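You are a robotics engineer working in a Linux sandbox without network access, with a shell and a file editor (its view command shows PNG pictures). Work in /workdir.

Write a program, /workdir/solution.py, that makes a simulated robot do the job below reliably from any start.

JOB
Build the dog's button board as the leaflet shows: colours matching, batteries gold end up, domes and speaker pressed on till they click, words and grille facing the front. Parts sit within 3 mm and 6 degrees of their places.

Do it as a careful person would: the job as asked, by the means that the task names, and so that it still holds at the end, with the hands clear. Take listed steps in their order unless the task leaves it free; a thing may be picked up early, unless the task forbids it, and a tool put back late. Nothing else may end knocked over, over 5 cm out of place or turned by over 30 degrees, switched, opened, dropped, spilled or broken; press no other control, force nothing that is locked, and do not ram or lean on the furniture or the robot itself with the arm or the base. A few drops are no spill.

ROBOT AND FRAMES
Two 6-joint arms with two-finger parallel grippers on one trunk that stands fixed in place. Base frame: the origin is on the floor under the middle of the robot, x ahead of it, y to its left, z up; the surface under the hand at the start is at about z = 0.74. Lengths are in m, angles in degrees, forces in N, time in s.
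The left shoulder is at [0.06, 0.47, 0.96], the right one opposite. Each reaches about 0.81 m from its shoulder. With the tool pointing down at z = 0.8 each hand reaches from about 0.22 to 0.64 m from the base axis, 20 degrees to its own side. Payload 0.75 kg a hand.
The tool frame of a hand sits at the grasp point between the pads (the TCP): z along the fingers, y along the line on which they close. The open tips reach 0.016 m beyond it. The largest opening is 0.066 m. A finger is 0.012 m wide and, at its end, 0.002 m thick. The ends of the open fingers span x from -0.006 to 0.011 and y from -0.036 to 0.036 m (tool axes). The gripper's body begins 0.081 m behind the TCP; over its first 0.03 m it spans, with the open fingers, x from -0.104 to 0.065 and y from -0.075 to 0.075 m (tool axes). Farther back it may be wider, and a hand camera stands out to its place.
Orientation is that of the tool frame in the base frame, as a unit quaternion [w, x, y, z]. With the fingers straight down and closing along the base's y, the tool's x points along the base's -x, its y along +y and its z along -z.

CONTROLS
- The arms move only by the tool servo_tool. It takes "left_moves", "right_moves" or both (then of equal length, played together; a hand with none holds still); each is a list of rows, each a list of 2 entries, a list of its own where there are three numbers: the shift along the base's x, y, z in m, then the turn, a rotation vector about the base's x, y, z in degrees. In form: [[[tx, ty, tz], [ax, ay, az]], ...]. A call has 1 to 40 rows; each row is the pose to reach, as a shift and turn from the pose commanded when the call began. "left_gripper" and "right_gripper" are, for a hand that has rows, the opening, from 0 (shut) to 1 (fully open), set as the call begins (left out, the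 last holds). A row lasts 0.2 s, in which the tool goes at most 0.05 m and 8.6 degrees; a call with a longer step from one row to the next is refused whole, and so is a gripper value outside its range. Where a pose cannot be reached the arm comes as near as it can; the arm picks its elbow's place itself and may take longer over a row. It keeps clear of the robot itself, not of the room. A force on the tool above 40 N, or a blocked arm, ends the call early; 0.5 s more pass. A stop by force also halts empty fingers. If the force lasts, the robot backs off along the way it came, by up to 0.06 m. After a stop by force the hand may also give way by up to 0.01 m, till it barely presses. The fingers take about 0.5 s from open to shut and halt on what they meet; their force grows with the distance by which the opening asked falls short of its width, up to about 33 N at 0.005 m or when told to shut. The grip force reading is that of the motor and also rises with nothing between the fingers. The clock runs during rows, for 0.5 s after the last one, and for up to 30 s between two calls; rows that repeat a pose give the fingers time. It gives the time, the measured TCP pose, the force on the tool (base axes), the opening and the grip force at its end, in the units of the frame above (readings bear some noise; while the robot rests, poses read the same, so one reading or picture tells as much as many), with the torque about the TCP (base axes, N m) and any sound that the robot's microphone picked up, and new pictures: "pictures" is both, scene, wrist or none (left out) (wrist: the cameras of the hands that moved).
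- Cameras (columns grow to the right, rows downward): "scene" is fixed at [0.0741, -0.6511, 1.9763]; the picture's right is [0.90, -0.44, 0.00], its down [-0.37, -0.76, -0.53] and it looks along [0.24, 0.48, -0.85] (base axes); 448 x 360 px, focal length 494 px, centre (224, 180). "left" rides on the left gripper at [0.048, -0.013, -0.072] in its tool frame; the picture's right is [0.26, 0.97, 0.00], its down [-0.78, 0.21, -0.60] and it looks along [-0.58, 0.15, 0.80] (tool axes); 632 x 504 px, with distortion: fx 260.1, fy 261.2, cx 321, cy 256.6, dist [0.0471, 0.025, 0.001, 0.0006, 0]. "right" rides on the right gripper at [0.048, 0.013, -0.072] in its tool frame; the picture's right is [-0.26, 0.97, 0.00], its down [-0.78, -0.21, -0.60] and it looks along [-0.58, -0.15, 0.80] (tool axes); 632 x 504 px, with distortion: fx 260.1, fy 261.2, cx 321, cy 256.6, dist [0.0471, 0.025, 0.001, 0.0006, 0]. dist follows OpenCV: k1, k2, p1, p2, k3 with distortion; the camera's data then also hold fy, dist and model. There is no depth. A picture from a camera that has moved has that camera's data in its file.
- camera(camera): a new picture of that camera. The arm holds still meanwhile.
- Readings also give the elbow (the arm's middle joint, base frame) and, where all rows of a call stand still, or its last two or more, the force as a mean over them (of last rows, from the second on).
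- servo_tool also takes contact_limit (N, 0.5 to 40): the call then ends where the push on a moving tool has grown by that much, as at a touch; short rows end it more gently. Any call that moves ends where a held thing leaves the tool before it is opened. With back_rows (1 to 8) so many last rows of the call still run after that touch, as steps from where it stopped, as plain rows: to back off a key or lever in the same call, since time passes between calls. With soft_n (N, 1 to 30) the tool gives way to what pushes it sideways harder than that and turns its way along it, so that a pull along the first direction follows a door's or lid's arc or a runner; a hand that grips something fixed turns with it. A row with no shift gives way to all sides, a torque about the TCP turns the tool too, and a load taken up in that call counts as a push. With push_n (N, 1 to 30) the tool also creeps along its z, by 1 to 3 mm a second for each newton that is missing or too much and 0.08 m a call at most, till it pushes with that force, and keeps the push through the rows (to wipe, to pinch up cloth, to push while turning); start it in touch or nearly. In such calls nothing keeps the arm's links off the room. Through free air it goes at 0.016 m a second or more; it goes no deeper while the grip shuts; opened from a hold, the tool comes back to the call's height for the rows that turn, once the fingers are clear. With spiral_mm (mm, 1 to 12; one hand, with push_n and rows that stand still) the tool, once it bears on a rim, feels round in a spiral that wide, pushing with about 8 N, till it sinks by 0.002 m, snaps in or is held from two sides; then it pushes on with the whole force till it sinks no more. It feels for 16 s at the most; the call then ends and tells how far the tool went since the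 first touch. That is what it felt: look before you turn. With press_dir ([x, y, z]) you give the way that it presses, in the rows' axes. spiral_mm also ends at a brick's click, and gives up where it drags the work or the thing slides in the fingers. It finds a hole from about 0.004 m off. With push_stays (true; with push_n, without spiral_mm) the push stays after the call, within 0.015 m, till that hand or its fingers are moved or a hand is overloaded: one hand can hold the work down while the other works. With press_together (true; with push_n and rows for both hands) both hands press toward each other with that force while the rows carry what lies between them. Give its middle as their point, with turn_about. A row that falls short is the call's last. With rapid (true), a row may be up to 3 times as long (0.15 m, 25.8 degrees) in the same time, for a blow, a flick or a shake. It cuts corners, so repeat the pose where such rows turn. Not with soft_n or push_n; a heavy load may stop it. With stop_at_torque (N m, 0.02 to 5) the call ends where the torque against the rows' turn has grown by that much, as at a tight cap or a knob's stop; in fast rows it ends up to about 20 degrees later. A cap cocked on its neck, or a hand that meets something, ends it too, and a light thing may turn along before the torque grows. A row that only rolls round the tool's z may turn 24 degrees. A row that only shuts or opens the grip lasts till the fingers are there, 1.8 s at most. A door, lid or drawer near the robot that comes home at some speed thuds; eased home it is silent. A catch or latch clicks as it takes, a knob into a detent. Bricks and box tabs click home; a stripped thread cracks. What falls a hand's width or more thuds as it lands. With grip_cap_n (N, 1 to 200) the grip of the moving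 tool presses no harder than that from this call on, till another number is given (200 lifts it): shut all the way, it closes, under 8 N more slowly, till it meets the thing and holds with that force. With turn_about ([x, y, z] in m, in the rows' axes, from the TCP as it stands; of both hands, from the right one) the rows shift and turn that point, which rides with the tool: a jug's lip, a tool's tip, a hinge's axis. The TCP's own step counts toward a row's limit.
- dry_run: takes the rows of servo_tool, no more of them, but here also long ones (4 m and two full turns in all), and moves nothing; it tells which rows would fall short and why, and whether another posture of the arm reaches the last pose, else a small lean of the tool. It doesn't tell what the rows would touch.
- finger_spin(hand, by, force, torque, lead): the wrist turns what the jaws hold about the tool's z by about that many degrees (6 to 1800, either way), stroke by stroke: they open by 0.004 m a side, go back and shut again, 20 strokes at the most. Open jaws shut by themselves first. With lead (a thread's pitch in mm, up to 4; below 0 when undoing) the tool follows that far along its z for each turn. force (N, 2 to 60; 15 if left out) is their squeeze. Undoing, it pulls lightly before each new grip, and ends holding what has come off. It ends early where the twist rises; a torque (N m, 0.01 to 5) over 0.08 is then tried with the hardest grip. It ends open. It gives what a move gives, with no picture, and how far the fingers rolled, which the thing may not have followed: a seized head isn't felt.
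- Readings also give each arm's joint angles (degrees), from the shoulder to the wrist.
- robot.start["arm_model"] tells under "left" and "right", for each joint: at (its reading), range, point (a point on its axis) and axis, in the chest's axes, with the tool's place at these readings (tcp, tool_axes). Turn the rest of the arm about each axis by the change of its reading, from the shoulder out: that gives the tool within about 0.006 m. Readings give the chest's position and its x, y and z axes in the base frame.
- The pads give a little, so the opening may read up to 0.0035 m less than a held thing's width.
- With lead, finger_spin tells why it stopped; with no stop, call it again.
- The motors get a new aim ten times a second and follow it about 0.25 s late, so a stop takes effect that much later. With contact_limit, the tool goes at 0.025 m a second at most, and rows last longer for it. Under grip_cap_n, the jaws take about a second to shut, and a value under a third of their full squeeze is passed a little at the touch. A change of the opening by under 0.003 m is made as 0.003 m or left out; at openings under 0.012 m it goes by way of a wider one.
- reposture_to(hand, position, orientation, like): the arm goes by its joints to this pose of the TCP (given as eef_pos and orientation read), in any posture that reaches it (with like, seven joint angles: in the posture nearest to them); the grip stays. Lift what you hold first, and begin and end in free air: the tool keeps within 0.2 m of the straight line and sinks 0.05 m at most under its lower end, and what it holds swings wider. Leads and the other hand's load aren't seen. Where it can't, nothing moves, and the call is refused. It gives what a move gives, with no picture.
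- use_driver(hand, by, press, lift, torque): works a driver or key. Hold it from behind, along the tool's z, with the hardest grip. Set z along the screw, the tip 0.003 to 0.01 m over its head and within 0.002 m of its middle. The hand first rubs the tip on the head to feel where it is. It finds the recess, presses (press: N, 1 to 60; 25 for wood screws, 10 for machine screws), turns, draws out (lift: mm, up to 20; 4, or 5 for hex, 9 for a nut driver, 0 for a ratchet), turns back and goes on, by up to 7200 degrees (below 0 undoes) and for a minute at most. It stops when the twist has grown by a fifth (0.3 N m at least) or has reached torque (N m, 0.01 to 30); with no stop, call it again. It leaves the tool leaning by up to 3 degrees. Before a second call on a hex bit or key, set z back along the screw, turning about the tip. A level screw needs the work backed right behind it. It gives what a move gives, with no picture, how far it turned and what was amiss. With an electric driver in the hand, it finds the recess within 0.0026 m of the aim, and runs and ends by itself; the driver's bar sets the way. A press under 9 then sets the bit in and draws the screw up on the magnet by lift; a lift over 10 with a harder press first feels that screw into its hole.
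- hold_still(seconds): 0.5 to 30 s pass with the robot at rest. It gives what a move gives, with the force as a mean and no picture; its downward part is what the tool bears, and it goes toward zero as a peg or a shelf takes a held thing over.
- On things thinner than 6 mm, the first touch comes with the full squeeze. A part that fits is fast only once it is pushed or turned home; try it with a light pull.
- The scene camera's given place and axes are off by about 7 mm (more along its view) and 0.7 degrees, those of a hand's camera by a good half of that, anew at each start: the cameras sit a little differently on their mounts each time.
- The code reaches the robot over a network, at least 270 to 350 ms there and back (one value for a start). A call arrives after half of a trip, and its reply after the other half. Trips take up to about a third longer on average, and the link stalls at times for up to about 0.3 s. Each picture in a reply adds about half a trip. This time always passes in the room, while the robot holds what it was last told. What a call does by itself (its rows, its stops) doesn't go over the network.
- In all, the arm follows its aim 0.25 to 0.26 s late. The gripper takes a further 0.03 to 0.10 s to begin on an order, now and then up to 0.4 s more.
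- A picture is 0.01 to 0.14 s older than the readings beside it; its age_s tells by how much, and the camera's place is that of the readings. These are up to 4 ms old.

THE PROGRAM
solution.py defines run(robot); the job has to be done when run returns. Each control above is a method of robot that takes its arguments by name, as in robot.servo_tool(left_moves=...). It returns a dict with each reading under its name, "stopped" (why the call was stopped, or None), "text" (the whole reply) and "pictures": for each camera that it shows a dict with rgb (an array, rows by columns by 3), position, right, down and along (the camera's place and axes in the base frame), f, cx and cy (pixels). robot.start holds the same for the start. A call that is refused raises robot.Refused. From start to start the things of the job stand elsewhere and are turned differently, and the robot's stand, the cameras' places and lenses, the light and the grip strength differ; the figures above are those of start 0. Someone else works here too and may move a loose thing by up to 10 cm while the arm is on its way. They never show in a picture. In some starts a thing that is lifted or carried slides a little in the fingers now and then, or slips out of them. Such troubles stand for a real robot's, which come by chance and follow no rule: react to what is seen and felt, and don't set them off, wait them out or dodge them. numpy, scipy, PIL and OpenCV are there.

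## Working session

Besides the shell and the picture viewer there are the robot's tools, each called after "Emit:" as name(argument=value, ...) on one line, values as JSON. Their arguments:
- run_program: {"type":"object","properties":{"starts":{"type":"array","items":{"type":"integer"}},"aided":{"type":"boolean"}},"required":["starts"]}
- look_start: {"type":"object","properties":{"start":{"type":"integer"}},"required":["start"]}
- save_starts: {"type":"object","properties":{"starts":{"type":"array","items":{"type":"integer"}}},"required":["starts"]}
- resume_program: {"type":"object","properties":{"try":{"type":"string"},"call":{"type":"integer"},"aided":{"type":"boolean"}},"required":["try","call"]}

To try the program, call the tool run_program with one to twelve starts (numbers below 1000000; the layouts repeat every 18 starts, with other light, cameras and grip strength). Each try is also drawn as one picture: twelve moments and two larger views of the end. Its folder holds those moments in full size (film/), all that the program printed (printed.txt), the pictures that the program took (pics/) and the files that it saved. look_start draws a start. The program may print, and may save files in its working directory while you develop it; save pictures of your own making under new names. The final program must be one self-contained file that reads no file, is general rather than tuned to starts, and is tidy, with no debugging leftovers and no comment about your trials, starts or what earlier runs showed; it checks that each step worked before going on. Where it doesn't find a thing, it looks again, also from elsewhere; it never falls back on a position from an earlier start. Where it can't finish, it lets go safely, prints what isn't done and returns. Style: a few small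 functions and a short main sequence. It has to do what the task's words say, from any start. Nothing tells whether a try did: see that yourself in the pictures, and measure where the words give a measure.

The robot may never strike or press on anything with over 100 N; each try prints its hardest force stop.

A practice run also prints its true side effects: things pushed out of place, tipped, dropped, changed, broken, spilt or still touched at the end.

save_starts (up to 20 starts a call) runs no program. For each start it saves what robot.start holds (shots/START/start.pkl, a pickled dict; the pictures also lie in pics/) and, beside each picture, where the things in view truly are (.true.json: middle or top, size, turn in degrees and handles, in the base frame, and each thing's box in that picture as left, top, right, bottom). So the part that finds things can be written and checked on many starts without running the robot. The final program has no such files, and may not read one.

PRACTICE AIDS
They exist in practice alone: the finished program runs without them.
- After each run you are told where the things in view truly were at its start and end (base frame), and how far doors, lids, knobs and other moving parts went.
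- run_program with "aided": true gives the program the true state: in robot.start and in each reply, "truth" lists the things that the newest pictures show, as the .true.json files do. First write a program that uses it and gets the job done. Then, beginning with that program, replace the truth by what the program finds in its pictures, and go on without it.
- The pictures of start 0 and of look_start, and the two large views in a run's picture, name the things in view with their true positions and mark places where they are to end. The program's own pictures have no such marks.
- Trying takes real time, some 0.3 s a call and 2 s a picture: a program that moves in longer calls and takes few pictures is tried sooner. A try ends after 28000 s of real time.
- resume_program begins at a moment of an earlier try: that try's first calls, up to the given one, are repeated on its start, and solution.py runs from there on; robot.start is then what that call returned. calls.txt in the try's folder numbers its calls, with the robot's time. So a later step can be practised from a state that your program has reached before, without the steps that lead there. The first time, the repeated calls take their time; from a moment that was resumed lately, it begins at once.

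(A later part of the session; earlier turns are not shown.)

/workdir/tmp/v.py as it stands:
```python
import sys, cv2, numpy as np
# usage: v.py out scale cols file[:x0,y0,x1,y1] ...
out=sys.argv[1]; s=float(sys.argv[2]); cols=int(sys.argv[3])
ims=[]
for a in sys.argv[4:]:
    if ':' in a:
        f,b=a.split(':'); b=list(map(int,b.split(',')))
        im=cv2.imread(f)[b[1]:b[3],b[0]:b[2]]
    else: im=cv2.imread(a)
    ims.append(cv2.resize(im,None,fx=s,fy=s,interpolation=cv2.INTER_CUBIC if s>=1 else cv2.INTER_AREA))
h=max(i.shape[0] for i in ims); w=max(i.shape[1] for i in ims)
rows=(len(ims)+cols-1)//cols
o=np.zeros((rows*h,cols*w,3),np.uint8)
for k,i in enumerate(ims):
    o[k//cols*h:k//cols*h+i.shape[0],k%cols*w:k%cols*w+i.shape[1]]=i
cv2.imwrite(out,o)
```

```bash
cd /workdir; ls -R runs | head -100; cat runs/002_start0/printed.txt | head -60; cat runs/002_start0/calls.txt | head -12
```

```text
runs:
002_start0

runs/002_start0:
calls.txt
film
film.png
log.pkl
pics
printed.txt
solution.py

runs/002_start0/film:
00_0s.png
01_6s.png
02_12s.png
03_18s.png
04_23s.png
05_30s.png
06_32s.png
07_38s.png
08_43s.png
09_45s.png
10_52s.png
11_53s.png

runs/002_start0/pics:
000_left.json
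000_left.png
000_right.json
000_right.png
000_scene.json
000_scene.png
001_left.json
001_left.png
002_right.json
002_right.png
003_right.json
003_right.png
005_right.json
005_right.png
006_right.json
006_right.png
007_right.json
007_right.png
008_right.json
008_right.png
010_right.json
010_right.png
011_right.json
011_right.png
012_right.json
012_right.png
014_right.json
014_right.png
015_right.json
015_right.png
016_right.json
016_right.png
018_right.json
018_right.png
019_right.json
019_right.png
020_right.json
020_right.png
022_right.json
022_right.png
022_scene.json
022_scene.png
023_left.json
023_left.png
024_left.json
024_left.png
025_left.json
025_left.png
027_left.json
027_left.png
028_left.json
028_left.png
029_left.json
029_left.png
031_left.json
031_left.png
031_scene.json
031_scene.png
032_left.json
032_left.png
033_left.json
033_left.png
034_left.json
034_left.png
/workdir/runs/002_start0 ['.link', 'solution.py', 'printed.txt', 'pics']
 left t 2.2 cmd [0.33 0.3  1.  ] err [0.1 0.  2. ] [0.34 0.69 0.11] F [5.4, -4.6, 1.9] open 0.0659 0.1 None
clock: 2.2
left_eef_pos: [0.3301, 0.3, 1.002]
left_orientation: [-0.006, -0.001, 1.0, 0.003]
left_force: [5.4, -4.6, 1.9]
left_moment: [0.14, 0.11, 0.03]
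left_opening: 0.0659
left_gripper_force: 0.1
left_joint angles: [32.1, -5.9, 0.0, 107.9, 0.2, 78.8, 32.2]
left_elbow: [0.0839, 0.455, 1.265]
right_eef_pos: [0.3175, -0.1583, 1.0423]
right_orientation: [-0.002, -0.001, 1.0, -0.005]
right_force: [-0.6, -1.7, -0.6]
right_moment: [0.12, -0.04, 0.0]
right_opening: 0.0659
right_gripper_force: 0.2
right_joint angles: [50.5, 9.1, 0.0, 81.8, -0.2, 89.6, 50.3]
right_elbow: [0.1282, -0.3881, 1.2472]
left joints allow a turn about the tool's z of: [200.0, -140.0]
chest position: [0.0, -0.0, 0.9602]
chest axes: [[1.0, 0.0, 0.0], [0.0, 1.0, 0.0], [0.0, 0.0, 1.0]]
{'stopped': None, 'clock': 2.2, 'left_eef_pos': [0.3301, 0.3, 1.002], 'left_orientation': [-0.006, -0.001, 1.0, 0.003], 'left_force': [5.4, -4.6, 1.9], 'left_moment': [0.14, 0.11, 0.03], 'left_opening': 0.0659, 'left_gripper_force': 0.1, 'left_joint angles': [32.1, -5.9, 0.0, 107.9, 0.2, 78.8, 32.2], 'left_elbow': [0.0839, 0.455, 1.265], 'right_eef_pos': [0.3175, -0.1583, 1.0423], 'right_orientation': [-0.002, -0.001, 1.0, -0.005], 'right_force': [-0.6, -1.7, -0.6], 'right_moment': [0.12, -0.04, 0.0], 'right_opening': 0.0659, 'right_gripper_force': 0.2, 'right_joint angles': [50.5, 9.1, 0.0, 81.8, -0.2, 89.6, 50.3], 'right_elbow': [0.1282, -0.3881, 1.2472], "left joints allow a turn about the tool's z of": [200.0, -140.0], 'chest position': [0.0, -0.0, 0.9602], 'chest axes': [[1.0, 0.0, 0.0], [0.0, 1.0, 0.0], [0.0, 0.0, 1.0]], 'truth': [{'name': 'button board', 'centre': [0.52, -0.01, 0.749], 'size': [0.25, 0.21, 0.018], 'yaw': -90.0, 'tilt': 0, 'foot_top_z': [0.74, 0.758]}, {'name': 'red button base', 'centre': [0.528, 0.161, 0.75], 'size': [0.054, 0.054, 0.021], 'yaw': -83.0, 'tilt': 0, 'foot_top_z': [0.74, 0.761]}, {'name': 'short battery', 'centre': [0.423, 0.262, 0.753],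 'size': [0.016, 0.016, 0.027], 'yaw': 5.0, 'tilt': 0, 'foot_top_z': [0.74, 0.767]}, {'name': 'yellow button base', 'centre': [0.413, 0.175, 0.75], 'size': [0.054, 0.054, 0.021], 'yaw': -7.0, 'tilt': 0, 'foot_top_z': [0.74, 0.761]}, {'name': 'short battery', 'centre': [0.322, 0.044, 0.753], 'size': [0.016, 0.016, 0.027], 'yaw': -102.0, 'tilt': 0, 'foot_top_z': [0.74, 0.767]}, {'name': 'blue button base', 'centre': [0.66, 0.317, 0.75], 'size': [0.054, 0.054, 0.021], 'yaw': -119.0, 'tilt': 0, 'foot_top_z': [0.74, 0.761]}, {'name': 'short battery', 'centre': [0.464, 0.242, 0.753], 'size': [0.016, 0.016, 0.027], 'yaw': -163.0, 'tilt': 0, 'foot_top_z': [0.74, 0.767]}, {'name': 'green button base', 'centre': [0.536, 0.253, 0.75], 'size': [0.054, 0.054, 0.021], 'yaw': -150.0, 'tilt': 0, 'foot_top_z': [0.74, 0.761]}, {'name': 'short battery', 'centre': [0.342, 0.262, 0.753], 'size': [0.016, 0.016, 0.027], 'yaw': -103.0, 'tilt': 0, 'foot_top_z': [0.74, 0.767]}, {'name': 'orange button base', 'centre': [0.384, 0.379, 0.75], 'size': [0.054, 0.054, 0.021], 'yaw': 113.0, 'tilt': 0, 'foot_top_z': [0.74, 0.761]}, {'name': 'short battery', 'centre': [0.47, 0.168, 0.753], 'size': [0.016, 0.016, 0.027], 'yaw': -21.0, 'tilt': 0, 'foot_top_z': [0.74, 0.767]}, {'name': 'purple button base', 'centre': [0.561, 0.341, 0.75], 'size': [0.054, 0.054, 0.021], 'yaw': -2.0, 'tilt': 0, 'foot_top_z': [0.74, 0.761]}, {'name': 'short battery', 'centre': [0.365, -0.192, 0.753], 'size': [0.016, 0.016, 0.027], 'yaw': 132.0, 'tilt': 0, 'foot_top_z': [0.74, 0.767]}, {'name': 'red dome', 'centre': [0.428, -0.309, 0.751], 'size': [0.054, 0.054, 0.022], 'yaw': -78.0, 'tilt': 0, 'foot_top_z': [0.74, 0.762]}, {'name': 'yellow dome', 'centre': [0.632, -0.312, 0.751], 'size': [0.054, 0.054, 0.022], 'yaw': -115.0, 'tilt':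 0, 'foot_top_z': [0.74, 0.762]}, {'name': 'blue dome', 'centre': [0.428, -0.189, 0.751], 'size': [0.054, 0.054, 0.022], 'yaw': -79.0, 'tilt': 0, 'foot_top_z': [0.74, 0.762]}]}
 right t 4.6 cmd [ 0.45 -0.01  0.95] err [-22.3 -24.7   9. ] [-0.46  0.34  0.11] F [-2.8, -3.3, 1.7] open 0.0659 0.1 None
 right t 5.7 cmd [ 0.55 -0.01  0.95] err [-120.6  -24.9   10.1] [-0.23  0.23  0.  ] F [-1.8, -0.5, 1.3] open 0.0659 0.1 None
 right t 7.1 cmd [ 0.58 -0.01  0.9 ] err [-128.1  -27.3   22.6] [0. 0. 0.] F [-1.4, -0.6, 2.1] open 0.0659 0.0 None
 right t 8.9 cmd [ 0.5  -0.01  0.85] err [-130.7  -31.7    1.8] [-1.49  1.03  0.  ] F [8.8, 10.6, -1.9] open 0.0659 0.0 None
 right t 10.4 cmd [ 0.56 -0.01  0.8 ] err [-131.9  -29.    20.2] [ 0.11 -0.11  0.  ] F [-9.0, -10.8, -0.3] open 0.0659 0.2 None
 right t 12.2 cmd [ 0.47 -0.01  0.8 ] err [-129.7  -31.5    3.4] [-1.49  0.92  0.  ] F [6.7, 9.7, -3.6] open 0.0659 0.1 None
 right t 13.7 cmd [ 0.47 -0.01  0.88] err [-129.4  -30.8   -2.2] [-1.95  1.15  0.  ] F [-1.3, -1.6, -4.5] open 0.0659 0.0 None
 right t 16.1 cmd [ 0.4  -0.2   0.88] err [-129.4  -27.2   17. ] [-0.69  0.46  0.11] F [4.9, 5.8, 1.2] open 0.0659 0.1 None
 right t 17.8 cmd [ 0.33 -0.24  0.84] err [-127.2  -28.3   21.3] [-0.34  0.23 -0.11] F [5.3, 6.5, -0.9] open 0.0659 0.0 None
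 right t 19.1 cmd [ 0.26 -0.24  0.8 ] err [-82.1 -27.8  49.8] [-0.23 -0.23 -0.34] F [5.4, 4.7, 0.5] open 0.0659 0.1 None
 right t 20.9 cmd [ 0.3 -0.2  0.9] err [-84.3 -29.9  44.3] [-0.46 -0.11  0.11] F [-1.5, -1.7, -3.1] open 0.0659 0.0 None
 right t 23.1 cmd [ 0.43 -0.19  0.81] err [-85.6 -31.3  49.4] [ 0.11 -0.11  0.11] F [-4.9, -5.5, 0.7] open 0.0659 0.1 None
 right t 25.1 cmd [ 0.4  -0.2   0.95] err [-81.7 -28.8  34.7] [-0.92  1.03  0.11] F [0.2, -0.2, -4.9] open 0.0659 0.0 None
 right t 27.5 cmd [ 0.4  -0.2   0.95] err [-81.6 -28.3  36.4] [-0.92  1.03  0.11] F [1.8, 1.1, -4.0] open 0.0 26.0 None
 right t 29.6 cmd [ 0.4  -0.2   0.95] err [-82.4 -27.6  36.9] [-0.69  1.03  0.11] F [0.1, 0.5, -2.8] open 0.0331 0.1 None
 right t 32.4 cmd [ 0.33 -0.3   1.  ] err [-80.3 -23.1  47.3] [0.   0.11 0.  ] F [4.3, 4.5, 2.0] open 0.0659 0.0 None
 left t 34.7 cmd [0.45 0.25 0.92] err [-6.2  1.8  5.4] [-0.34  0.23  0.  ] F [-5.6, 3.2, -0.3] open 0.0659 0.1 None
 left t 36.6 cmd [0.41  0.175 0.83 ] err [-0.4  2.8  7.6] [-0.69 -0.34  0.  ] F [1.9, -0.7, 2.4] open 0.0659 0.0 None
 left t 38.0 cmd [0.41  0.175 0.79 ] err [-0.3  1.9  7.6] [-0.8  -0.46  0.  ] F [1.5, -0.8, 2.1] open 0.0659 0.0 None
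 left t 39.9 cmd [0.41 0.1  0.9 ] err [-2.1  4.3  1.9] [-0.34 -0.11 -0.11] F [-6.9, 6.9, -0.4] open 0.0659 0.1 None
 left t 41.8 cmd [0.58 0.1  0.92] err [-65.    0.7  -5.5] [-0.46 -0.23  0.11] F [-7.0, 5.1, -1.3] open 0.0659 0.0 None
 left t 43.0 cmd [0.55 0.   0.9 ] err [-36.9  95.2  12.7] [-0.46 -0.34 -0.11] F [-0.9, 0.6, 1.0] open 0.0659 0.0 None
 left t 44.8 cmd [0.55 0.   0.95] err [-37.5  93.3  -9.4] [ 0.93  1.82 -0.5 ] F [9.2, -9.1, 1.2] open 0.0659 0.2 None
 left t 46.7 cmd [0.58 0.08 0.92] err [-39.3  93.3  -5.9] [ 0.66  1.57 -0.32] F [8.9, -6.7, -0.4] open 0.0659 0.1 None
 left t 48.9 cmd [ 0.58 -0.08  0.92] err [-38.7 117.    7.8] [-0.12  0.18 -0.5 ] F [-2.5, 3.2, 1.2] open 0.0659 0.1 None
 left t 52.5 cmd [0.4 0.2 1. ] err [-35.4 114.3   9.5] [-0.46  0.11 -0.11] F [5.4, -2.5, 0.3] open 0.0659 0.0 None
1 2.2 s servo_tool
2 4.6 s servo_tool
3 5.7 s servo_tool
4 7.1 s servo_tool
5 8.9 s servo_tool
6 10.4 s servo_tool
7 12.2 s servo_tool
8 13.7 s servo_tool
9 16.1 s servo_tool
10 17.8 s servo_tool
11 19.1 s servo_tool
12 20.9 s servo_tool
```

View /workdir/runs/002_start0/film.png

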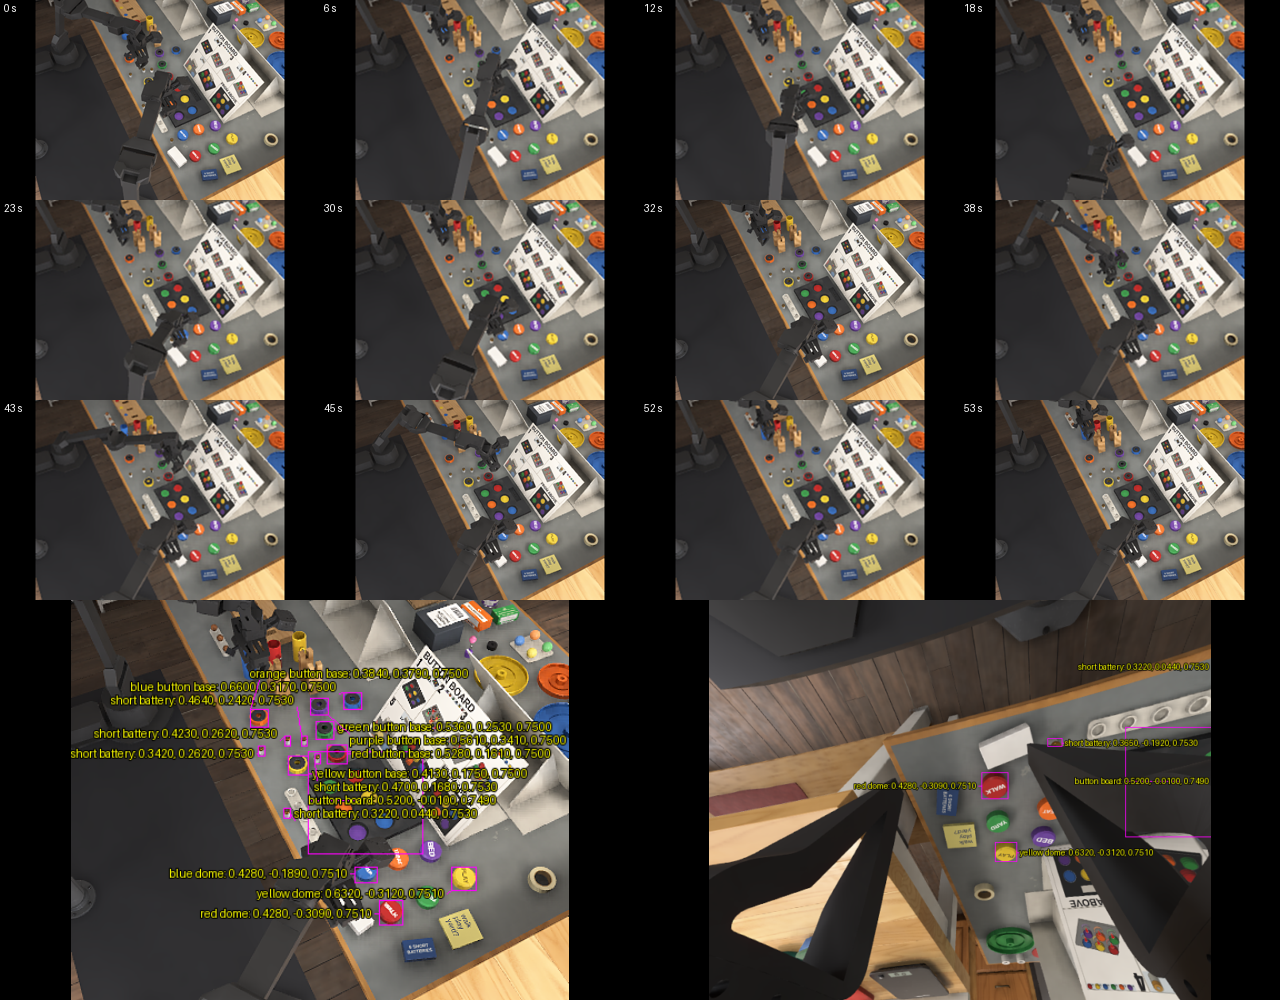

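```bash
cd /workdir; P=runs/002_start0/pics; python3 tmp/v.py tmp/a.png 1 3 $P/{002,005,006,007,015,019,024,025,028}_*t.png; python3 tmp/v.py tmp/b.png 1.5 2 $P/{029,031,032,033}_left.png
```

```text
(no output)
```

View /workdir/tmp/a.png

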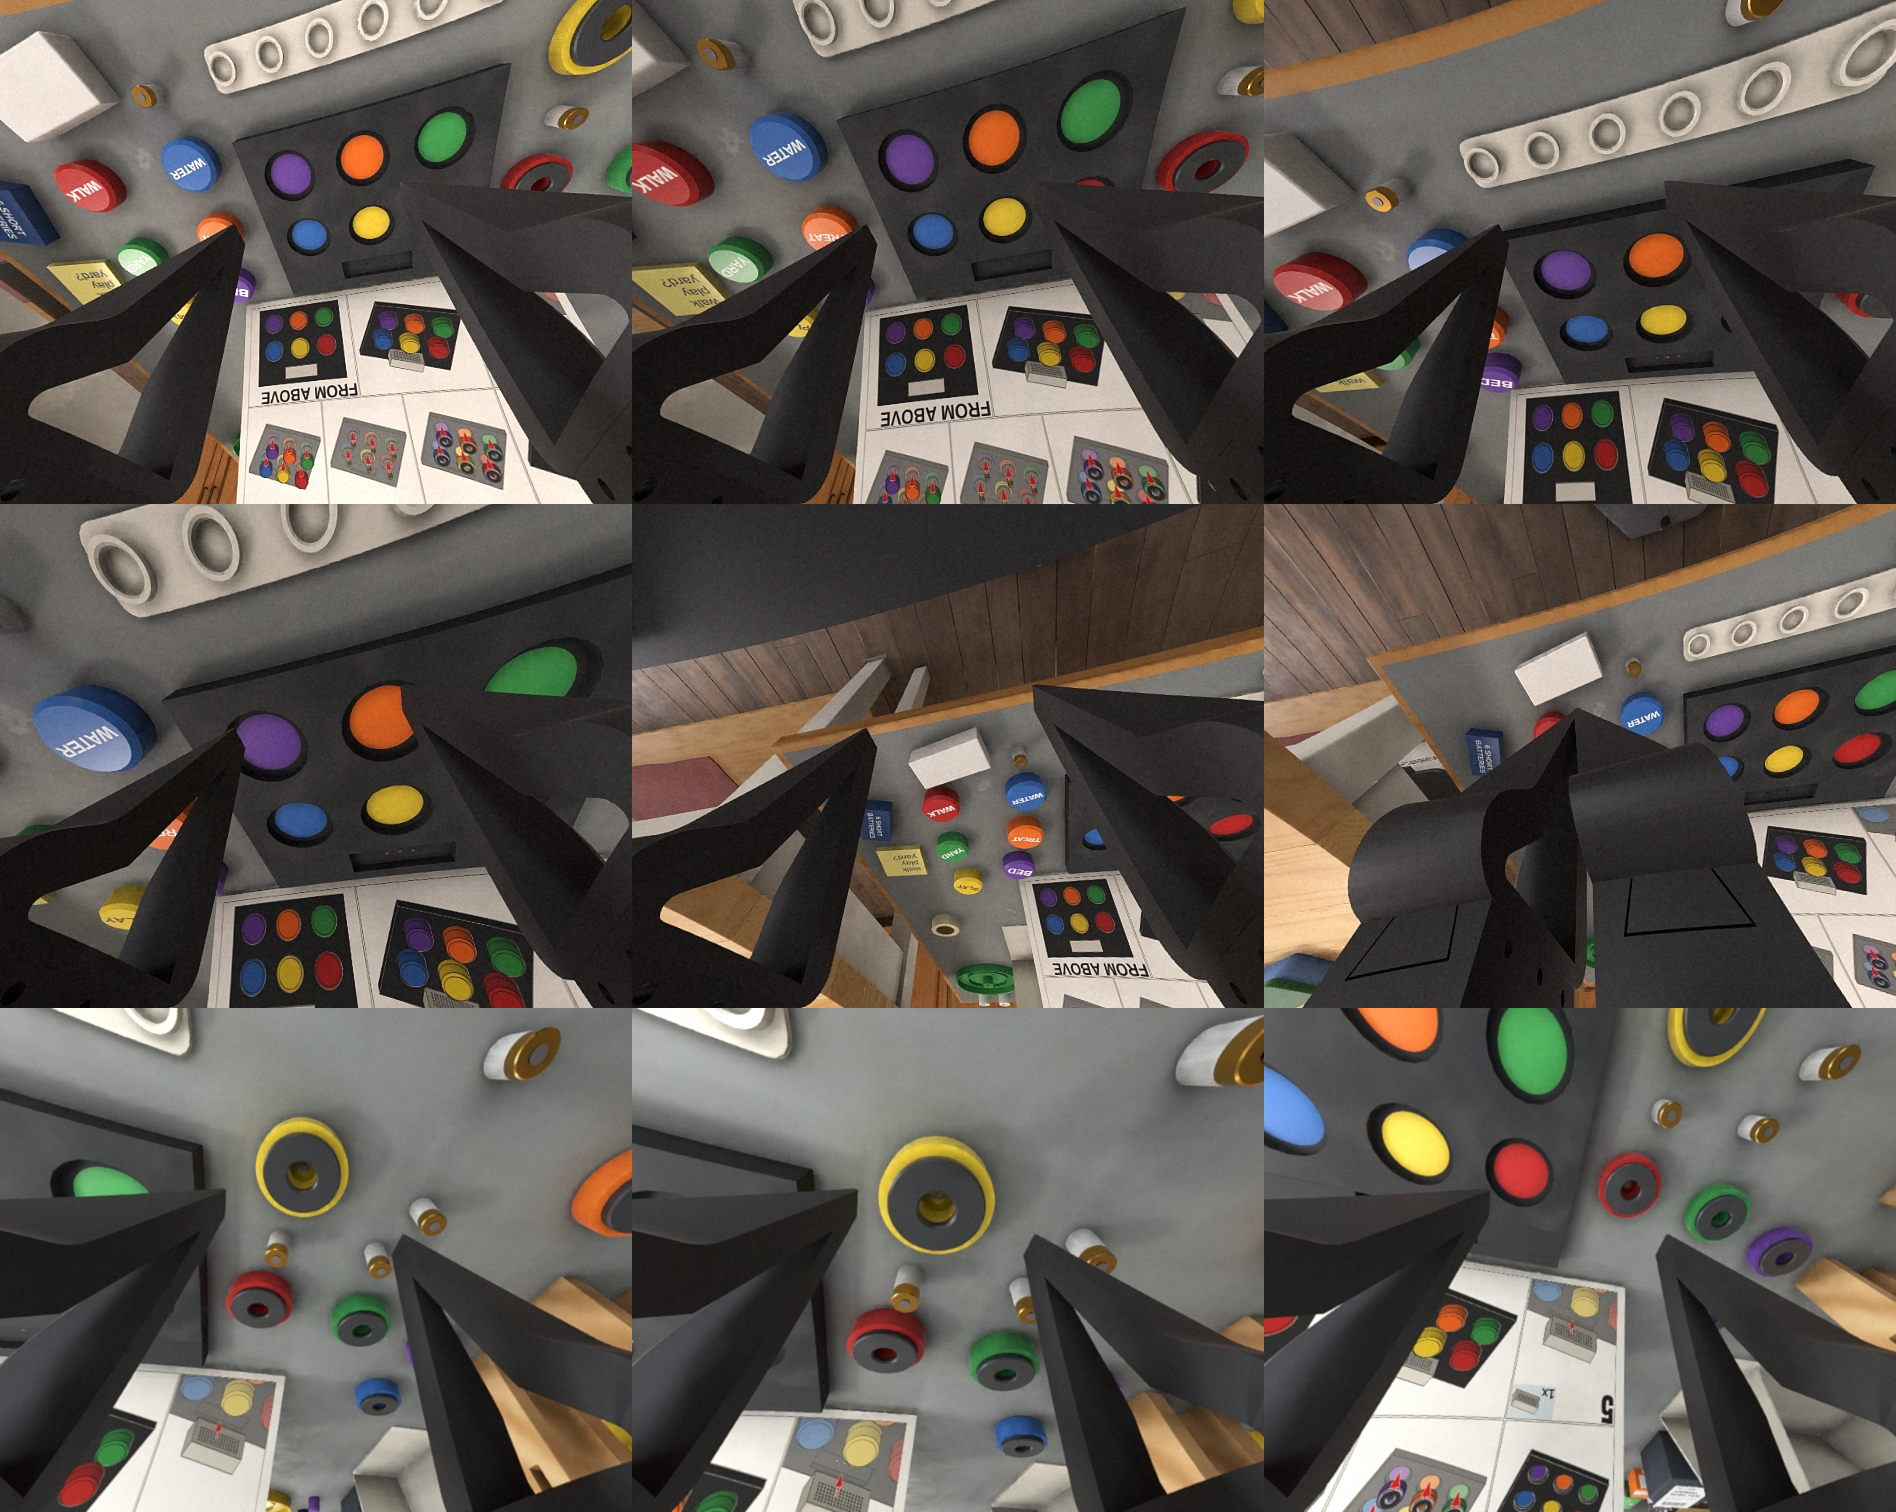

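View /workdir/tmp/b.png

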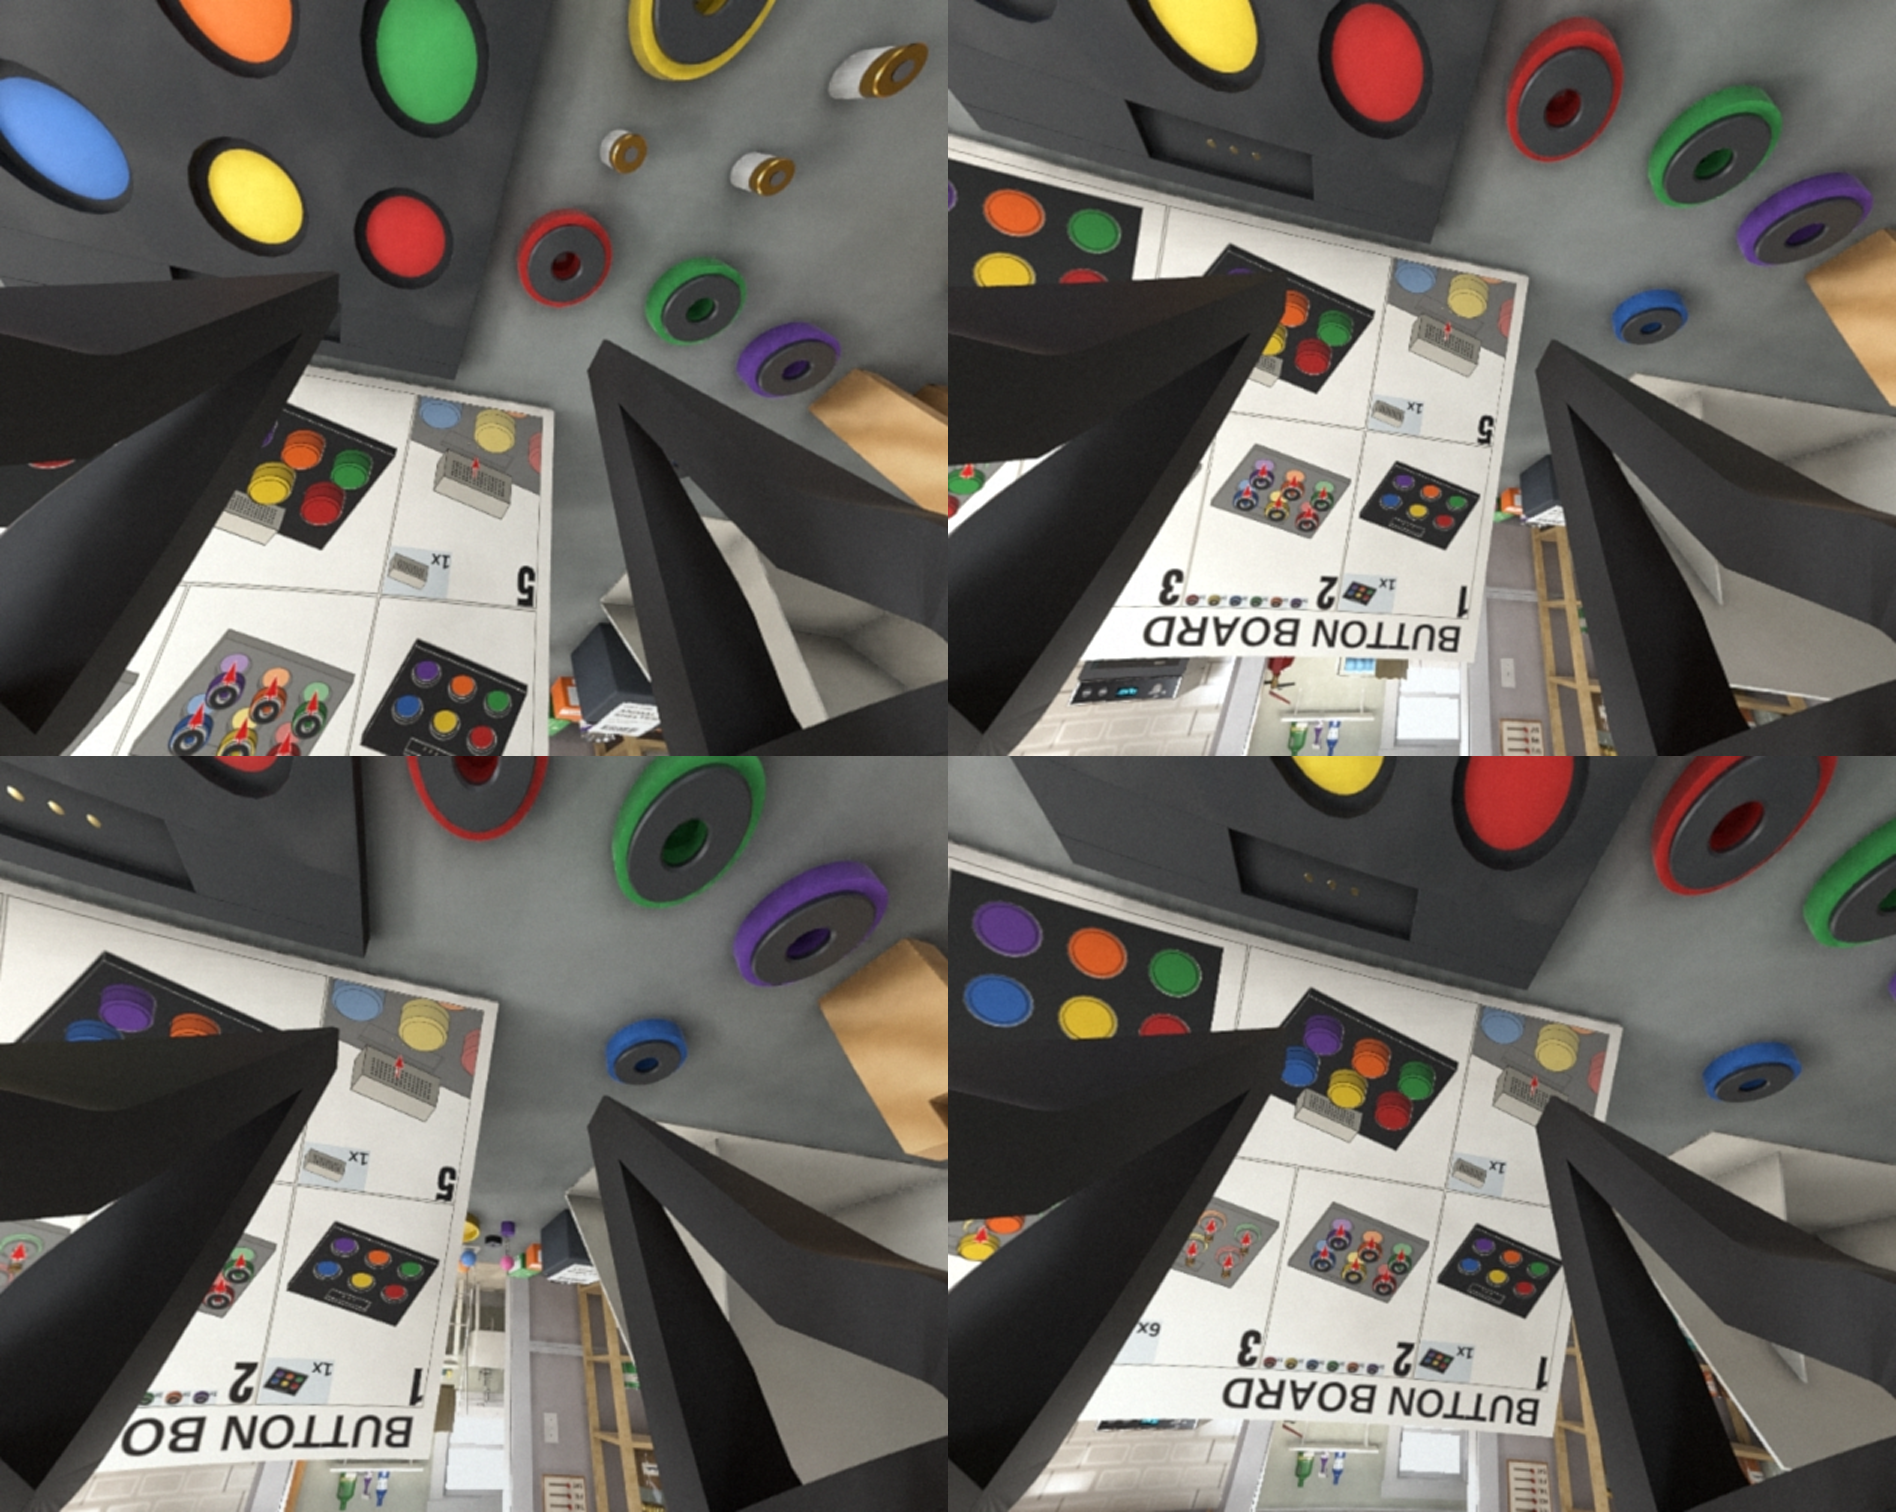

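```bash
cd /workdir; cat > tmp/kin.py <<'E'
import numpy as np
from scipy.spatial.transform import Rotation as Rot
DOWN=np.diag([-1.,1.,-1.])
def quat2R(q): return Rot.from_quat([q[1],q[2],q[3],q[0]]).as_matrix()
def Rz(a): c,s=np.cos(np.radians(a)),np.sin(np.radians(a)); return np.array([[c,-s,0],[s,c,0],[0,0,1.]])
def Ry(a): c,s=np.cos(np.radians(a)),np.sin(np.radians(a)); return np.array([[c,0,s],[0,1.,0],[-s,0,c]])
def Rx(a): c,s=np.cos(np.radians(a)),np.sin(np.radians(a)); return np.array([[1.,0,0],[0,c,-s],[0,s,c]])
def rvec(R): return Rot.from_matrix(R).as_rotvec(degrees=True)
def rmat(v): return Rot.from_rotvec(v,degrees=True).as_matrix()
SH={'left':np.array([0.06,0.47,0.96]),'right':np.array([0.06,-0.47,0.96])}
SG={'left':np.array([-1,1,1,-1,1,-1.]),'right':np.ones(6)}
UP=np.array([0.06,0,0.3]);FA=0.3;TL=0.1997
FLIP=np.diag([1.,1,1])
def q6(o,side):
    q=np.array(o[side+'_joint angles']); return np.delete(q,2)*SG[side]
def fk(side,q,full=False):
    R1=Rz(q[0]);R2=R1@Ry(q[1]);e=SH[side]+R2@UP
    R3=R2@Ry(q[2]);w=e+R3[:,2]*FA
    R4=R3@Rz(q[3]);R5=R4@Ry(q[4]);R6=R5@Rz(q[5])
    p=w+R6[:,2]*TL
    if full:
        ax=np.array([[0,0,1.],R1[:,1],R1[:,1],R3[:,2],R4[:,1],R5[:,2]]);pt=np.array([SH[side],SH[side],e,w,w,w])
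        return p,R6,ax,pt
    return p,R6
def jac(side,q):
    p,R,ax,pt=fk(side,q,True)
    return np.vstack([np.cross(ax,p-pt).T,ax.T])
def ik(side,p,R):
    w=p-R[:,2]*TL-SH[side]
    q1=np.degrees(np.arctan2(w[1],w[0]));r=np.hypot(w[0],w[1]);d=np.linalg.norm(w);a=np.linalg.norm(UP)
    c=(d*d-a*a-FA*FA)/(2*a*FA)
    if abs(c)>1: return None
    e=np.arccos(c);off=np.arctan2(UP[0],UP[2])
    q2=np.degrees(np.arctan2(r,w[2])-np.arctan2(FA*np.sin(e),a+FA*np.cos(e))-off);q3=np.degrees(e+off)
    M=(Rz(q1)@Ry(q2+q3)).T@R
    q5=np.degrees(np.arccos(np.clip(M[2,2],-1,1)));q4=np.degrees(np.arctan2(M[1,2],M[0,2]));q6=np.degrees(np.arctan2(M[2,1],-M[2,0]))
    return np.array([q1,q2,q3,q4,q5,q6])
def ori(az,tilt): return Rz(az)@Ry(-tilt)@DOWN
def heading(side,p): return np.degrees(np.arctan2(p[1]-SH[side][1],p[0]-SH[side][0]))
E
python3 - <<'E'
import sys;sys.path.insert(0,'tmp')
from kin import *
import pickle
np.set_printoptions(precision=2,suppress=True,linewidth=200)
L=pickle.load(open('runs/002_start0/log.pkl','rb'))
for o in L:
    s=o['side'];q=q6(o,s);p,R=fk(s,q);pm=np.array(o[s+'_eef_pos']);Rm=quat2R(o[s+'_orientation'])
    c=o['pictures'][s];Rc=np.array([c['right'],c['down'],c['along']]).T
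    print(s,q,(p-pm)*1000,rvec(R@Rm.T),ik(s,pm,Rm)-q,Rm.T@(c['position']-pm)*1000)
print(Rm.T@Rc)
print(L[3]['text'])
for i in range(18):
    s=pickle.load(open(f'shots/{i}/start.pkl','rb'))
    for sd in ('left','right'):
        c=s['pictures'][sd];pm=np.array(s[sd+'_eef_pos']);Rm=quat2R(s[sd+'_orientation']);Rc=np.array([c['right'],c['down'],c['along']]).T
        print(i,sd,Rm.T@(c['position']-pm)*1000,rvec(Rm.T@Rc),c['f'],c['fy'],c['cx'],c['cy'],c['dist']*100,c['rgb'].shape,(fk(sd,q6(s,sd))[0]-pm)*1000,s[sd+'_opening'])
E
```

```text
left [-32.1  -5.9 107.9  -0.2  78.8 -32.2] [ 0.19 -0.36  0.53] [-0.08  0.09  0.03] [-0.04 -0.07  0.18  0.12 -0.14 -0.04] [ 48.82 -13.06 -74.1 ]
right [ 49.8  58.7  13.1   0.1 108.9  49.7] [-0.    0.32 -0.4 ] [-0.01  0.18  0.02] [ 0.02 -1.69  3.29 -0.14 -1.73 -0.  ] [ 47.41  12.62 -71.72]
right [ 49.7  58.9  12.5   0.1 109.   49.6] [-0.46  0.45 -0.52] [-0.01  0.1   0.13] [-0.04 -0.76  1.42 -0.07 -0.74  0.07] [ 48.09  12.41 -71.86]
right [ 47.8  62.8  12.2   0.1 105.1  47.8] [-0.08 -0.08 -0.89] [-0.01  0.14  0.03] [ 0.03  0.08 -0.34 -0.1   0.16  0.03] [ 48.   12.3 -71.3]
right [54.1 43.  63.9  0.  75.  54. ] [ 0.83  0.13 -0.11] [-0.05  0.09  0.1 ] [ 0.08 -0.21  0.37 -0.04 -0.25  0.19] [ 47.7   12.43 -71.7 ]
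right [49.5 52.9 51.2  0.  75.7 49.5] [0.22 0.25 0.12] [ 0.04 -0.02  0.  ] [ 0.01 -0.05  0.11 -0.01 -0.03  0.01] [ 48.36  12.34 -71.47]
right [56.8 43.5 72.9  0.  65.4 56.8] [ 0.31  0.32 -0.08] [-0.02  0.07 -0.  ] [ 0.03 -0.13  0.22 -0.05 -0.15  0.05] [ 48.15  12.64 -71.39]
right [56.9 38.1 67.8 -0.1 76.4 56.8] [-0.26  0.23 -0.47] [-0.03  0.03  0.13] [-0.03 -0.07  0.04 -0.01 -0.01  0.09] [ 48.04  12.46 -71.52]
right [ 49.1   2.2 120.2  -0.1  58.4  49.1] [0.44 0.38 0.05] [ 0.03  0.   -0.06] [ 0.03 -0.08  0.11 -0.02 -0.01 -0.02] [ 48.05  12.64 -71.37]
right [ 54.8  -5.9 138.6  -0.1  47.8  54.8] [0.12 0.46 0.14] [-0.11 -0.    0.18] [-0.09 -0.11  0.16  0.08 -0.14  0.04] [ 48.01  12.37 -71.58]
right [ 60.   -6.4 142.3  -0.4  44.2  60.4] [ 0.25  0.49 -0.12] [0.   0.04 0.23] [ 0.02 -0.12  0.11 -0.05  0.    0.29] [ 47.89  12.43 -71.34]
right [ 57.3  -8.7 122.6  -0.3  66.5  57.3] [0.06 0.74 0.09] [-0.03  0.1   0.01] [-0.02 -0.16  0.19 -0.08 -0.1   0.01] [ 48.03  12.63 -71.4 ]
right [ 41.2  14.8 111.    0.   54.1  41. ] [0.25 0.49 0.13] [-0.05  0.04  0.09] [-0.04 -0.1   0.18  0.01 -0.15  0.04] [ 48.13  12.64 -71.37]
right [ 43.    1.5 102.7   0.1  77.1  42.9] [0.47 0.57 0.39] [ 0.1  -0.01 -0.04] [ 0.02 -0.06  0.16 -0.07 -0.01 -0.  ] [ 48.16  12.75 -71.26]
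right [ 43.1   1.4 102.6   0.1  77.3  42.9] [-0.25  0.34 -0.18] [ 0.1  -0.01  0.06] [-0.03  0.03 -0.08 -0.07  0.12  0.05] [ 48.46  12.55 -71.25]
right [ 43.1   1.4 102.5   0.2  77.4  43. ] [ 0.41 -0.03 -0.17] [-0.06  0.05 -0.06] [ 0.04 -0.11  0.1   0.01 -0.07 -0.02] [ 48.07  12.53 -71.7 ]
right [ 37.7 -22.4 114.9   0.1  87.7  37.6] [0.11 0.25 0.14] [-0.04  0.1   0.1 ] [-0.   -0.12  0.12 -0.03 -0.11  0.09] [ 47.84  12.4  -71.5 ]
left [-29.5  19.8  89.   -0.4  71.2 -29.3] [ 0.31 -0.63  0.16] [ 0.01 -0.04 -0.07] [ 0.07 -0.08  0.15 -0.04 -0.04  0.01] [ 48.7  -13.04 -73.63]
left [-39.7  28.9  92.6  -0.4  57.8 -39.4] [ 0.3   0.18 -0.39] [-0.02  0.02 -0.09] [-0.05 -0.06  0.02  0.04  0.04 -0.16] [ 48.66 -12.99 -73.84]
left [-39.8  33.2  94.   -0.4  52.  -39.5] [ 0.11  0.22 -0.48] [ 0.05  0.04 -0.06] [-0.03 -0.08  0.04 -0.01 -0.02 -0.08] [ 48.71 -12.83 -73.82]
left [-46.3  33.1  71.9  -0.3  74.8 -46.2] [-0.03  0.22 -0.69] [-0.    0.19  0.09] [-0.07 -0.09  0.03  0.14 -0.06 -0.01] [ 48.73 -12.84 -74.02]
left [-39.   60.4  18.5  -0.2 100.7 -39.1] [ 0.18 -0.18 -0.42] [ 0.05  0.04 -0.05] [ 0.01 -0.56  1.03 -0.01 -0.54 -0.05] [ 48.63 -13.39 -73.79]
left [-39.5  63.1  13.5  -0.3 103.  -39.4] [-0.1   0.06 -0.65] [-0.02  0.22 -0.05] [-0.05 -0.96  1.81  0.16 -1.   -0.07] [ 48.53 -12.89 -74.09]
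left [-45.4  38.7  57.6  18.   68.5 -49. ] [-0.2  -0.19 -0.58] [ 0.06  0.09 -0.08] [ 0.01 -0.07  0.04  0.05 -0.05 -0.1 ] [ 48.   -12.96 -74.08]
left [-36.6  32.7  73.4  17.   56.3 -43.3] [ 0.4  -0.09 -0.63] [ 0.09  0.11 -0.1 ] [-0.03 -0.18  0.22  0.07 -0.14 -0.2 ] [ 47.94 -12.97 -73.79]
left [-47.4  63.4  13.4  17.7  85.8 -45.4] [-0.31 -0.61  0.  ] [-0.03  0.09 -0.12] [ 0.02 -0.94  1.91  0.14 -0.94 -0.38] [ 47.62 -13.05 -74.  ]
left [-26.9  -2.5 102.7  -0.4  79.7 -26.7] [ 0.19 -0.47  0.01] [ 0.06 -0.03 -0.01] [ 0.09 -0.07  0.09 -0.07 -0.02  0.09] [ 48.52 -13.39 -73.5 ]
[[ 0.26 -0.77 -0.58]
 [ 0.97  0.21  0.16]
 [-0.   -0.6   0.8 ]]
clock: 7.1
left_eef_pos: [0.3294, 0.3006, 1.0016]
left_orientation: [-0.005, -0.001, 1.0, 0.001]
left_force: [4.0, -2.8, 0.6]
left_moment: [0.11, 0.08, 0.03]
left_opening: 0.0659
left_gripper_force: 0.0
left_joint angles: [32.0, -6.1, 0.0, 108.4, 0.3, 78.4, 32.0]
left_elbow: [0.083, 0.456, 1.2651]
right_eef_pos: [0.4519, -0.0373, 0.9226]
right_orientation: [0.0, 0.0, 1.0, 0.0]
right_force: [-1.4, -0.6, 2.1]
right_moment: [-0.15, 0.09, -0.06]
right_opening: 0.0659
right_gripper_force: 0.0
right_joint angles: [47.8, 62.8, 0.0, 12.2, 0.1, 105.1, 47.8]
right_elbow: [0.2569, -0.2521, 1.0441]
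right hand out of reach, approached as far as the arm can: row 2 (row 2: the arm is stretched; short by 0.01 m and 0.0 degrees)
right joints allow a turn about the tool's z of: [120.0, -220.0]
chest position: [0.0, -0.0, 0.9602]
chest axes: [[1.0, 0.0, 0.0], [0.0, 1.0, 0.0], [0.0, 0.0, 1.0]]
0 left [ 48.42 -12.81 -73.97] [-31.12 -23.9   72.32] 260.1 261.2 321.0 256.6 [4.71 2.5  0.1  0.06 0.  ] (504, 632, 3) [ 0.31 -0.45 -0.09] 0.0659
0 right [ 48.1   12.32 -71.41] [-25.75 -33.36 100.68] 260.1 261.2 321.0 256.6 [4.71 2.5  0.1  0.06 0.  ] (504, 632, 3) [ 0.13  0.26 -0.29] 0.0659
1 left [ 47.89 -12.46 -74.  ] [-31.25 -24.07  72.42] 260.1 261.2 321.0 256.6 [4.71 2.5  0.1  0.06 0.  ] (504, 632, 3) [ 0.47 -0.8  -0.01] 0.066
1 right [ 48.6   13.03 -71.87] [-25.67 -33.34 100.75] 260.1 261.2 321.0 256.6 [4.71 2.5  0.1  0.06 0.  ] (504, 632, 3) [ 0.18  0.16 -0.06] 0.066
2 left [ 48.57 -12.7  -74.22] [-31.1  -23.86  72.39] 260.1 261.2 321.0 256.6 [4.71 2.5  0.1  0.06 0.  ] (504, 632, 3) [ 0.14 -0.56 -0.29] 0.066
2 right [ 48.15  12.34 -71.27] [-25.62 -33.26 100.79] 260.1 261.2 321.0 256.6 [4.71 2.5  0.1  0.06 0.  ] (504, 632, 3) [ 0.55 -0.05 -0.26] 0.066
3 left [ 48.42 -12.86 -73.74] [-31.07 -23.88  72.46] 260.1 261.2 321.0 256.6 [4.71 2.5  0.1  0.06 0.  ] (504, 632, 3) [ 0.27 -0.31 -0.4 ] 0.066
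3 right [ 48.02  12.52 -71.42] [-25.59 -33.45 100.87] 260.1 261.2 321.0 256.6 [4.71 2.5  0.1  0.06 0.  ] (504, 632, 3) [ 0.7   0.34 -0.23] 0.066
4 left [ 48.04 -12.71 -74.03] [-31.09 -23.93  72.58] 260.1 261.2 321.0 256.6 [4.71 2.5  0.1  0.06 0.  ] (504, 632, 3) [ 0.41 -0.2   0.02] 0.0659
4 right [ 48.68  13.12 -71.52] [-25.68 -33.35 100.94] 260.1 261.2 321.0 256.6 [4.71 2.5  0.1  0.06 0.  ] (504, 632, 3) [ 0.43  0.3  -0.11] 0.0659
5 left [ 48.22 -13.15 -74.09] [-31.14 -23.93  72.59] 260.1 261.2 321.0 256.6 [4.71 2.5  0.1  0.06 0.  ] (504, 632, 3) [ 0.54 -0.4  -0.07] 0.066
5 right [ 48.1   12.78 -71.34] [-25.63 -33.51 100.95] 260.1 261.2 321.0 256.6 [4.71 2.5  0.1  0.06 0.  ] (504, 632, 3) [-0.28  0.37 -0.59] 0.066
6 left [ 48.34 -12.31 -73.82] [-31.05 -24.04  72.5 ] 260.1 261.2 321.0 256.6 [4.71 2.5  0.1  0.06 0.  ] (504, 632, 3) [-0.05 -0.39 -0.19] 0.066
6 right [ 48.7   12.72 -71.51] [-25.64 -33.47 100.84] 260.1 261.2 321.0 256.6 [4.71 2.5  0.1  0.06 0.  ] (504, 632, 3) [-0.21  0.38 -0.22] 0.066
7 left [ 47.97 -12.35 -74.2 ] [-31.02 -23.92  72.36] 260.1 261.2 321.0 256.6 [4.71 2.5  0.1  0.06 0.  ] (504, 632, 3) [ 0.28 -0.11 -0.18] 0.066
7 right [ 48.75  12.98 -71.45] [-25.61 -33.35 100.69] 260.1 261.2 321.0 256.6 [4.71 2.5  0.1  0.06 0.  ] (504, 632, 3) [ 0.22  0.27 -0.29] 0.066
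8 left [ 48.31 -12.35 -73.7 ] [-31.15 -24.    72.39] 260.1 261.2 321.0 256.6 [4.71 2.5  0.1  0.06 0.  ] (504, 632, 3) [ 0.26 -0.18  0.28] 0.0659
8 right [ 48.63  13.13 -71.22] [-25.58 -33.4  100.7 ] 260.1 261.2 321.0 256.6 [4.71 2.5  0.1  0.06 0.  ] (504, 632, 3) [ 0.01  0.48 -0.66] 0.0659
9 left [ 48.24 -13.4  -74.09] [-31.08 -24.14  72.43] 260.1 261.2 321.0 256.6 [4.71 2.5  0.1  0.06 0.  ] (504, 632, 3) [ 0.48 -0.06 -0.26] 0.0661
9 right [ 47.62  12.83 -71.28] [-25.6  -33.48 100.77] 260.1 261.2 321.0 256.6 [4.71 2.5  0.1  0.06 0.  ] (504, 632, 3) [0.11 0.37 0.18] 0.0661
10 left [ 48.06 -13.   -73.72] [-31.12 -23.98  72.35] 260.1 261.2 321.0 256.6 [4.71 2.5  0.1  0.06 0.  ] (504, 632, 3) [ 0.13 -0.65 -0.04] 0.066
10 right [ 48.03  13.03 -71.62] [-25.52 -33.46 100.7 ] 260.1 261.2 321.0 256.6 [4.71 2.5  0.1  0.06 0.  ] (504, 632, 3) [ 0.4   0.26 -0.07] 0.066
11 left [ 48.32 -12.35 -74.15] [-30.99 -23.98  72.5 ] 260.1 261.2 321.0 256.6 [4.71 2.5  0.1  0.06 0.  ] (504, 632, 3) [ 0.09 -0.38 -0.57] 0.0661
11 right [ 48.6   12.97 -71.39] [-25.49 -33.41 100.86] 260.1 261.2 321.0 256.6 [4.71 2.5  0.1  0.06 0.  ] (504, 632, 3) [0.13 0.49 0.1 ] 0.0661
12 left [ 48.19 -12.4  -73.97] [-31.17 -24.    72.53] 260.1 261.2 321.0 256.6 [4.71 2.5  0.1  0.06 0.  ] (504, 632, 3) [ 0.23  0.07 -0.17] 0.066
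12 right [ 48.52  12.77 -71.94] [-25.71 -33.41 100.93] 260.1 261.2 321.0 256.6 [4.71 2.5  0.1  0.06 0.  ] (504, 632, 3) [0.01 0.21 0.17] 0.066
13 left [ 48.14 -12.31 -73.87] [-31.09 -23.97  72.41] 260.1 261.2 321.0 256.6 [4.71 2.5  0.1  0.06 0.  ] (504, 632, 3) [ 0.08 -0.41 -0.44] 0.066
13 right [ 48.65  12.62 -71.62] [-25.61 -33.44 100.77] 260.1 261.2 321.0 256.6 [4.71 2.5  0.1  0.06 0.  ] (504, 632, 3) [0.19 0.24 0.11] 0.066
14 left [ 48.54 -12.81 -73.92] [-31.18 -24.    72.63] 260.1 261.2 321.0 256.6 [4.71 2.5  0.1  0.06 0.  ] (504, 632, 3) [ 0.65 -0.21  0.25] 0.0659
14 right [ 48.2   12.38 -71.24] [-25.68 -33.38 100.94] 260.1 261.2 321.0 256.6 [4.71 2.5  0.1  0.06 0.  ] (504, 632, 3) [ 0.41 -0.18 -0.61] 0.0659
15 left [ 48.56 -12.8  -73.67] [-31.2  -23.98  72.18] 260.1 261.2 321.0 256.6 [4.71 2.5  0.1  0.06 0.  ] (504, 632, 3) [0.01 0.03 0.21] 0.0661
15 right [ 47.9   12.79 -71.5 ] [-25.88 -33.35 100.64] 260.1 261.2 321.0 256.6 [4.71 2.5  0.1  0.06 0.  ] (504, 632, 3) [-0.08  0.52  0.  ] 0.0661
16 left [ 48.04 -12.55 -73.99] [-31.16 -23.96  72.5 ] 260.1 261.2 321.0 256.6 [4.71 2.5  0.1  0.06 0.  ] (504, 632, 3) [ 0.17 -0.44 -0.44] 0.0659
16 right [ 48.74  12.78 -71.14] [-25.77 -33.48 100.79] 260.1 261.2 321.0 256.6 [4.71 2.5  0.1  0.06 0.  ] (504, 632, 3) [-0.28  0.48  0.45] 0.0659
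17 left [ 48.47 -12.42 -73.57] [-31.11 -23.95  72.43] 260.1 261.2 321.0 256.6 [4.71 2.5  0.1  0.06 0.  ] (504, 632, 3) [ 0.45 -0.22 -0.36] 0.066
17 right [ 48.53  12.67 -71.49] [-25.66 -33.36 100.81] 260.1 261.2 321.0 256.6 [4.71 2.5  0.1  0.06 0.  ] (504, 632, 3) [0.16 0.1  0.08] 0.066
```

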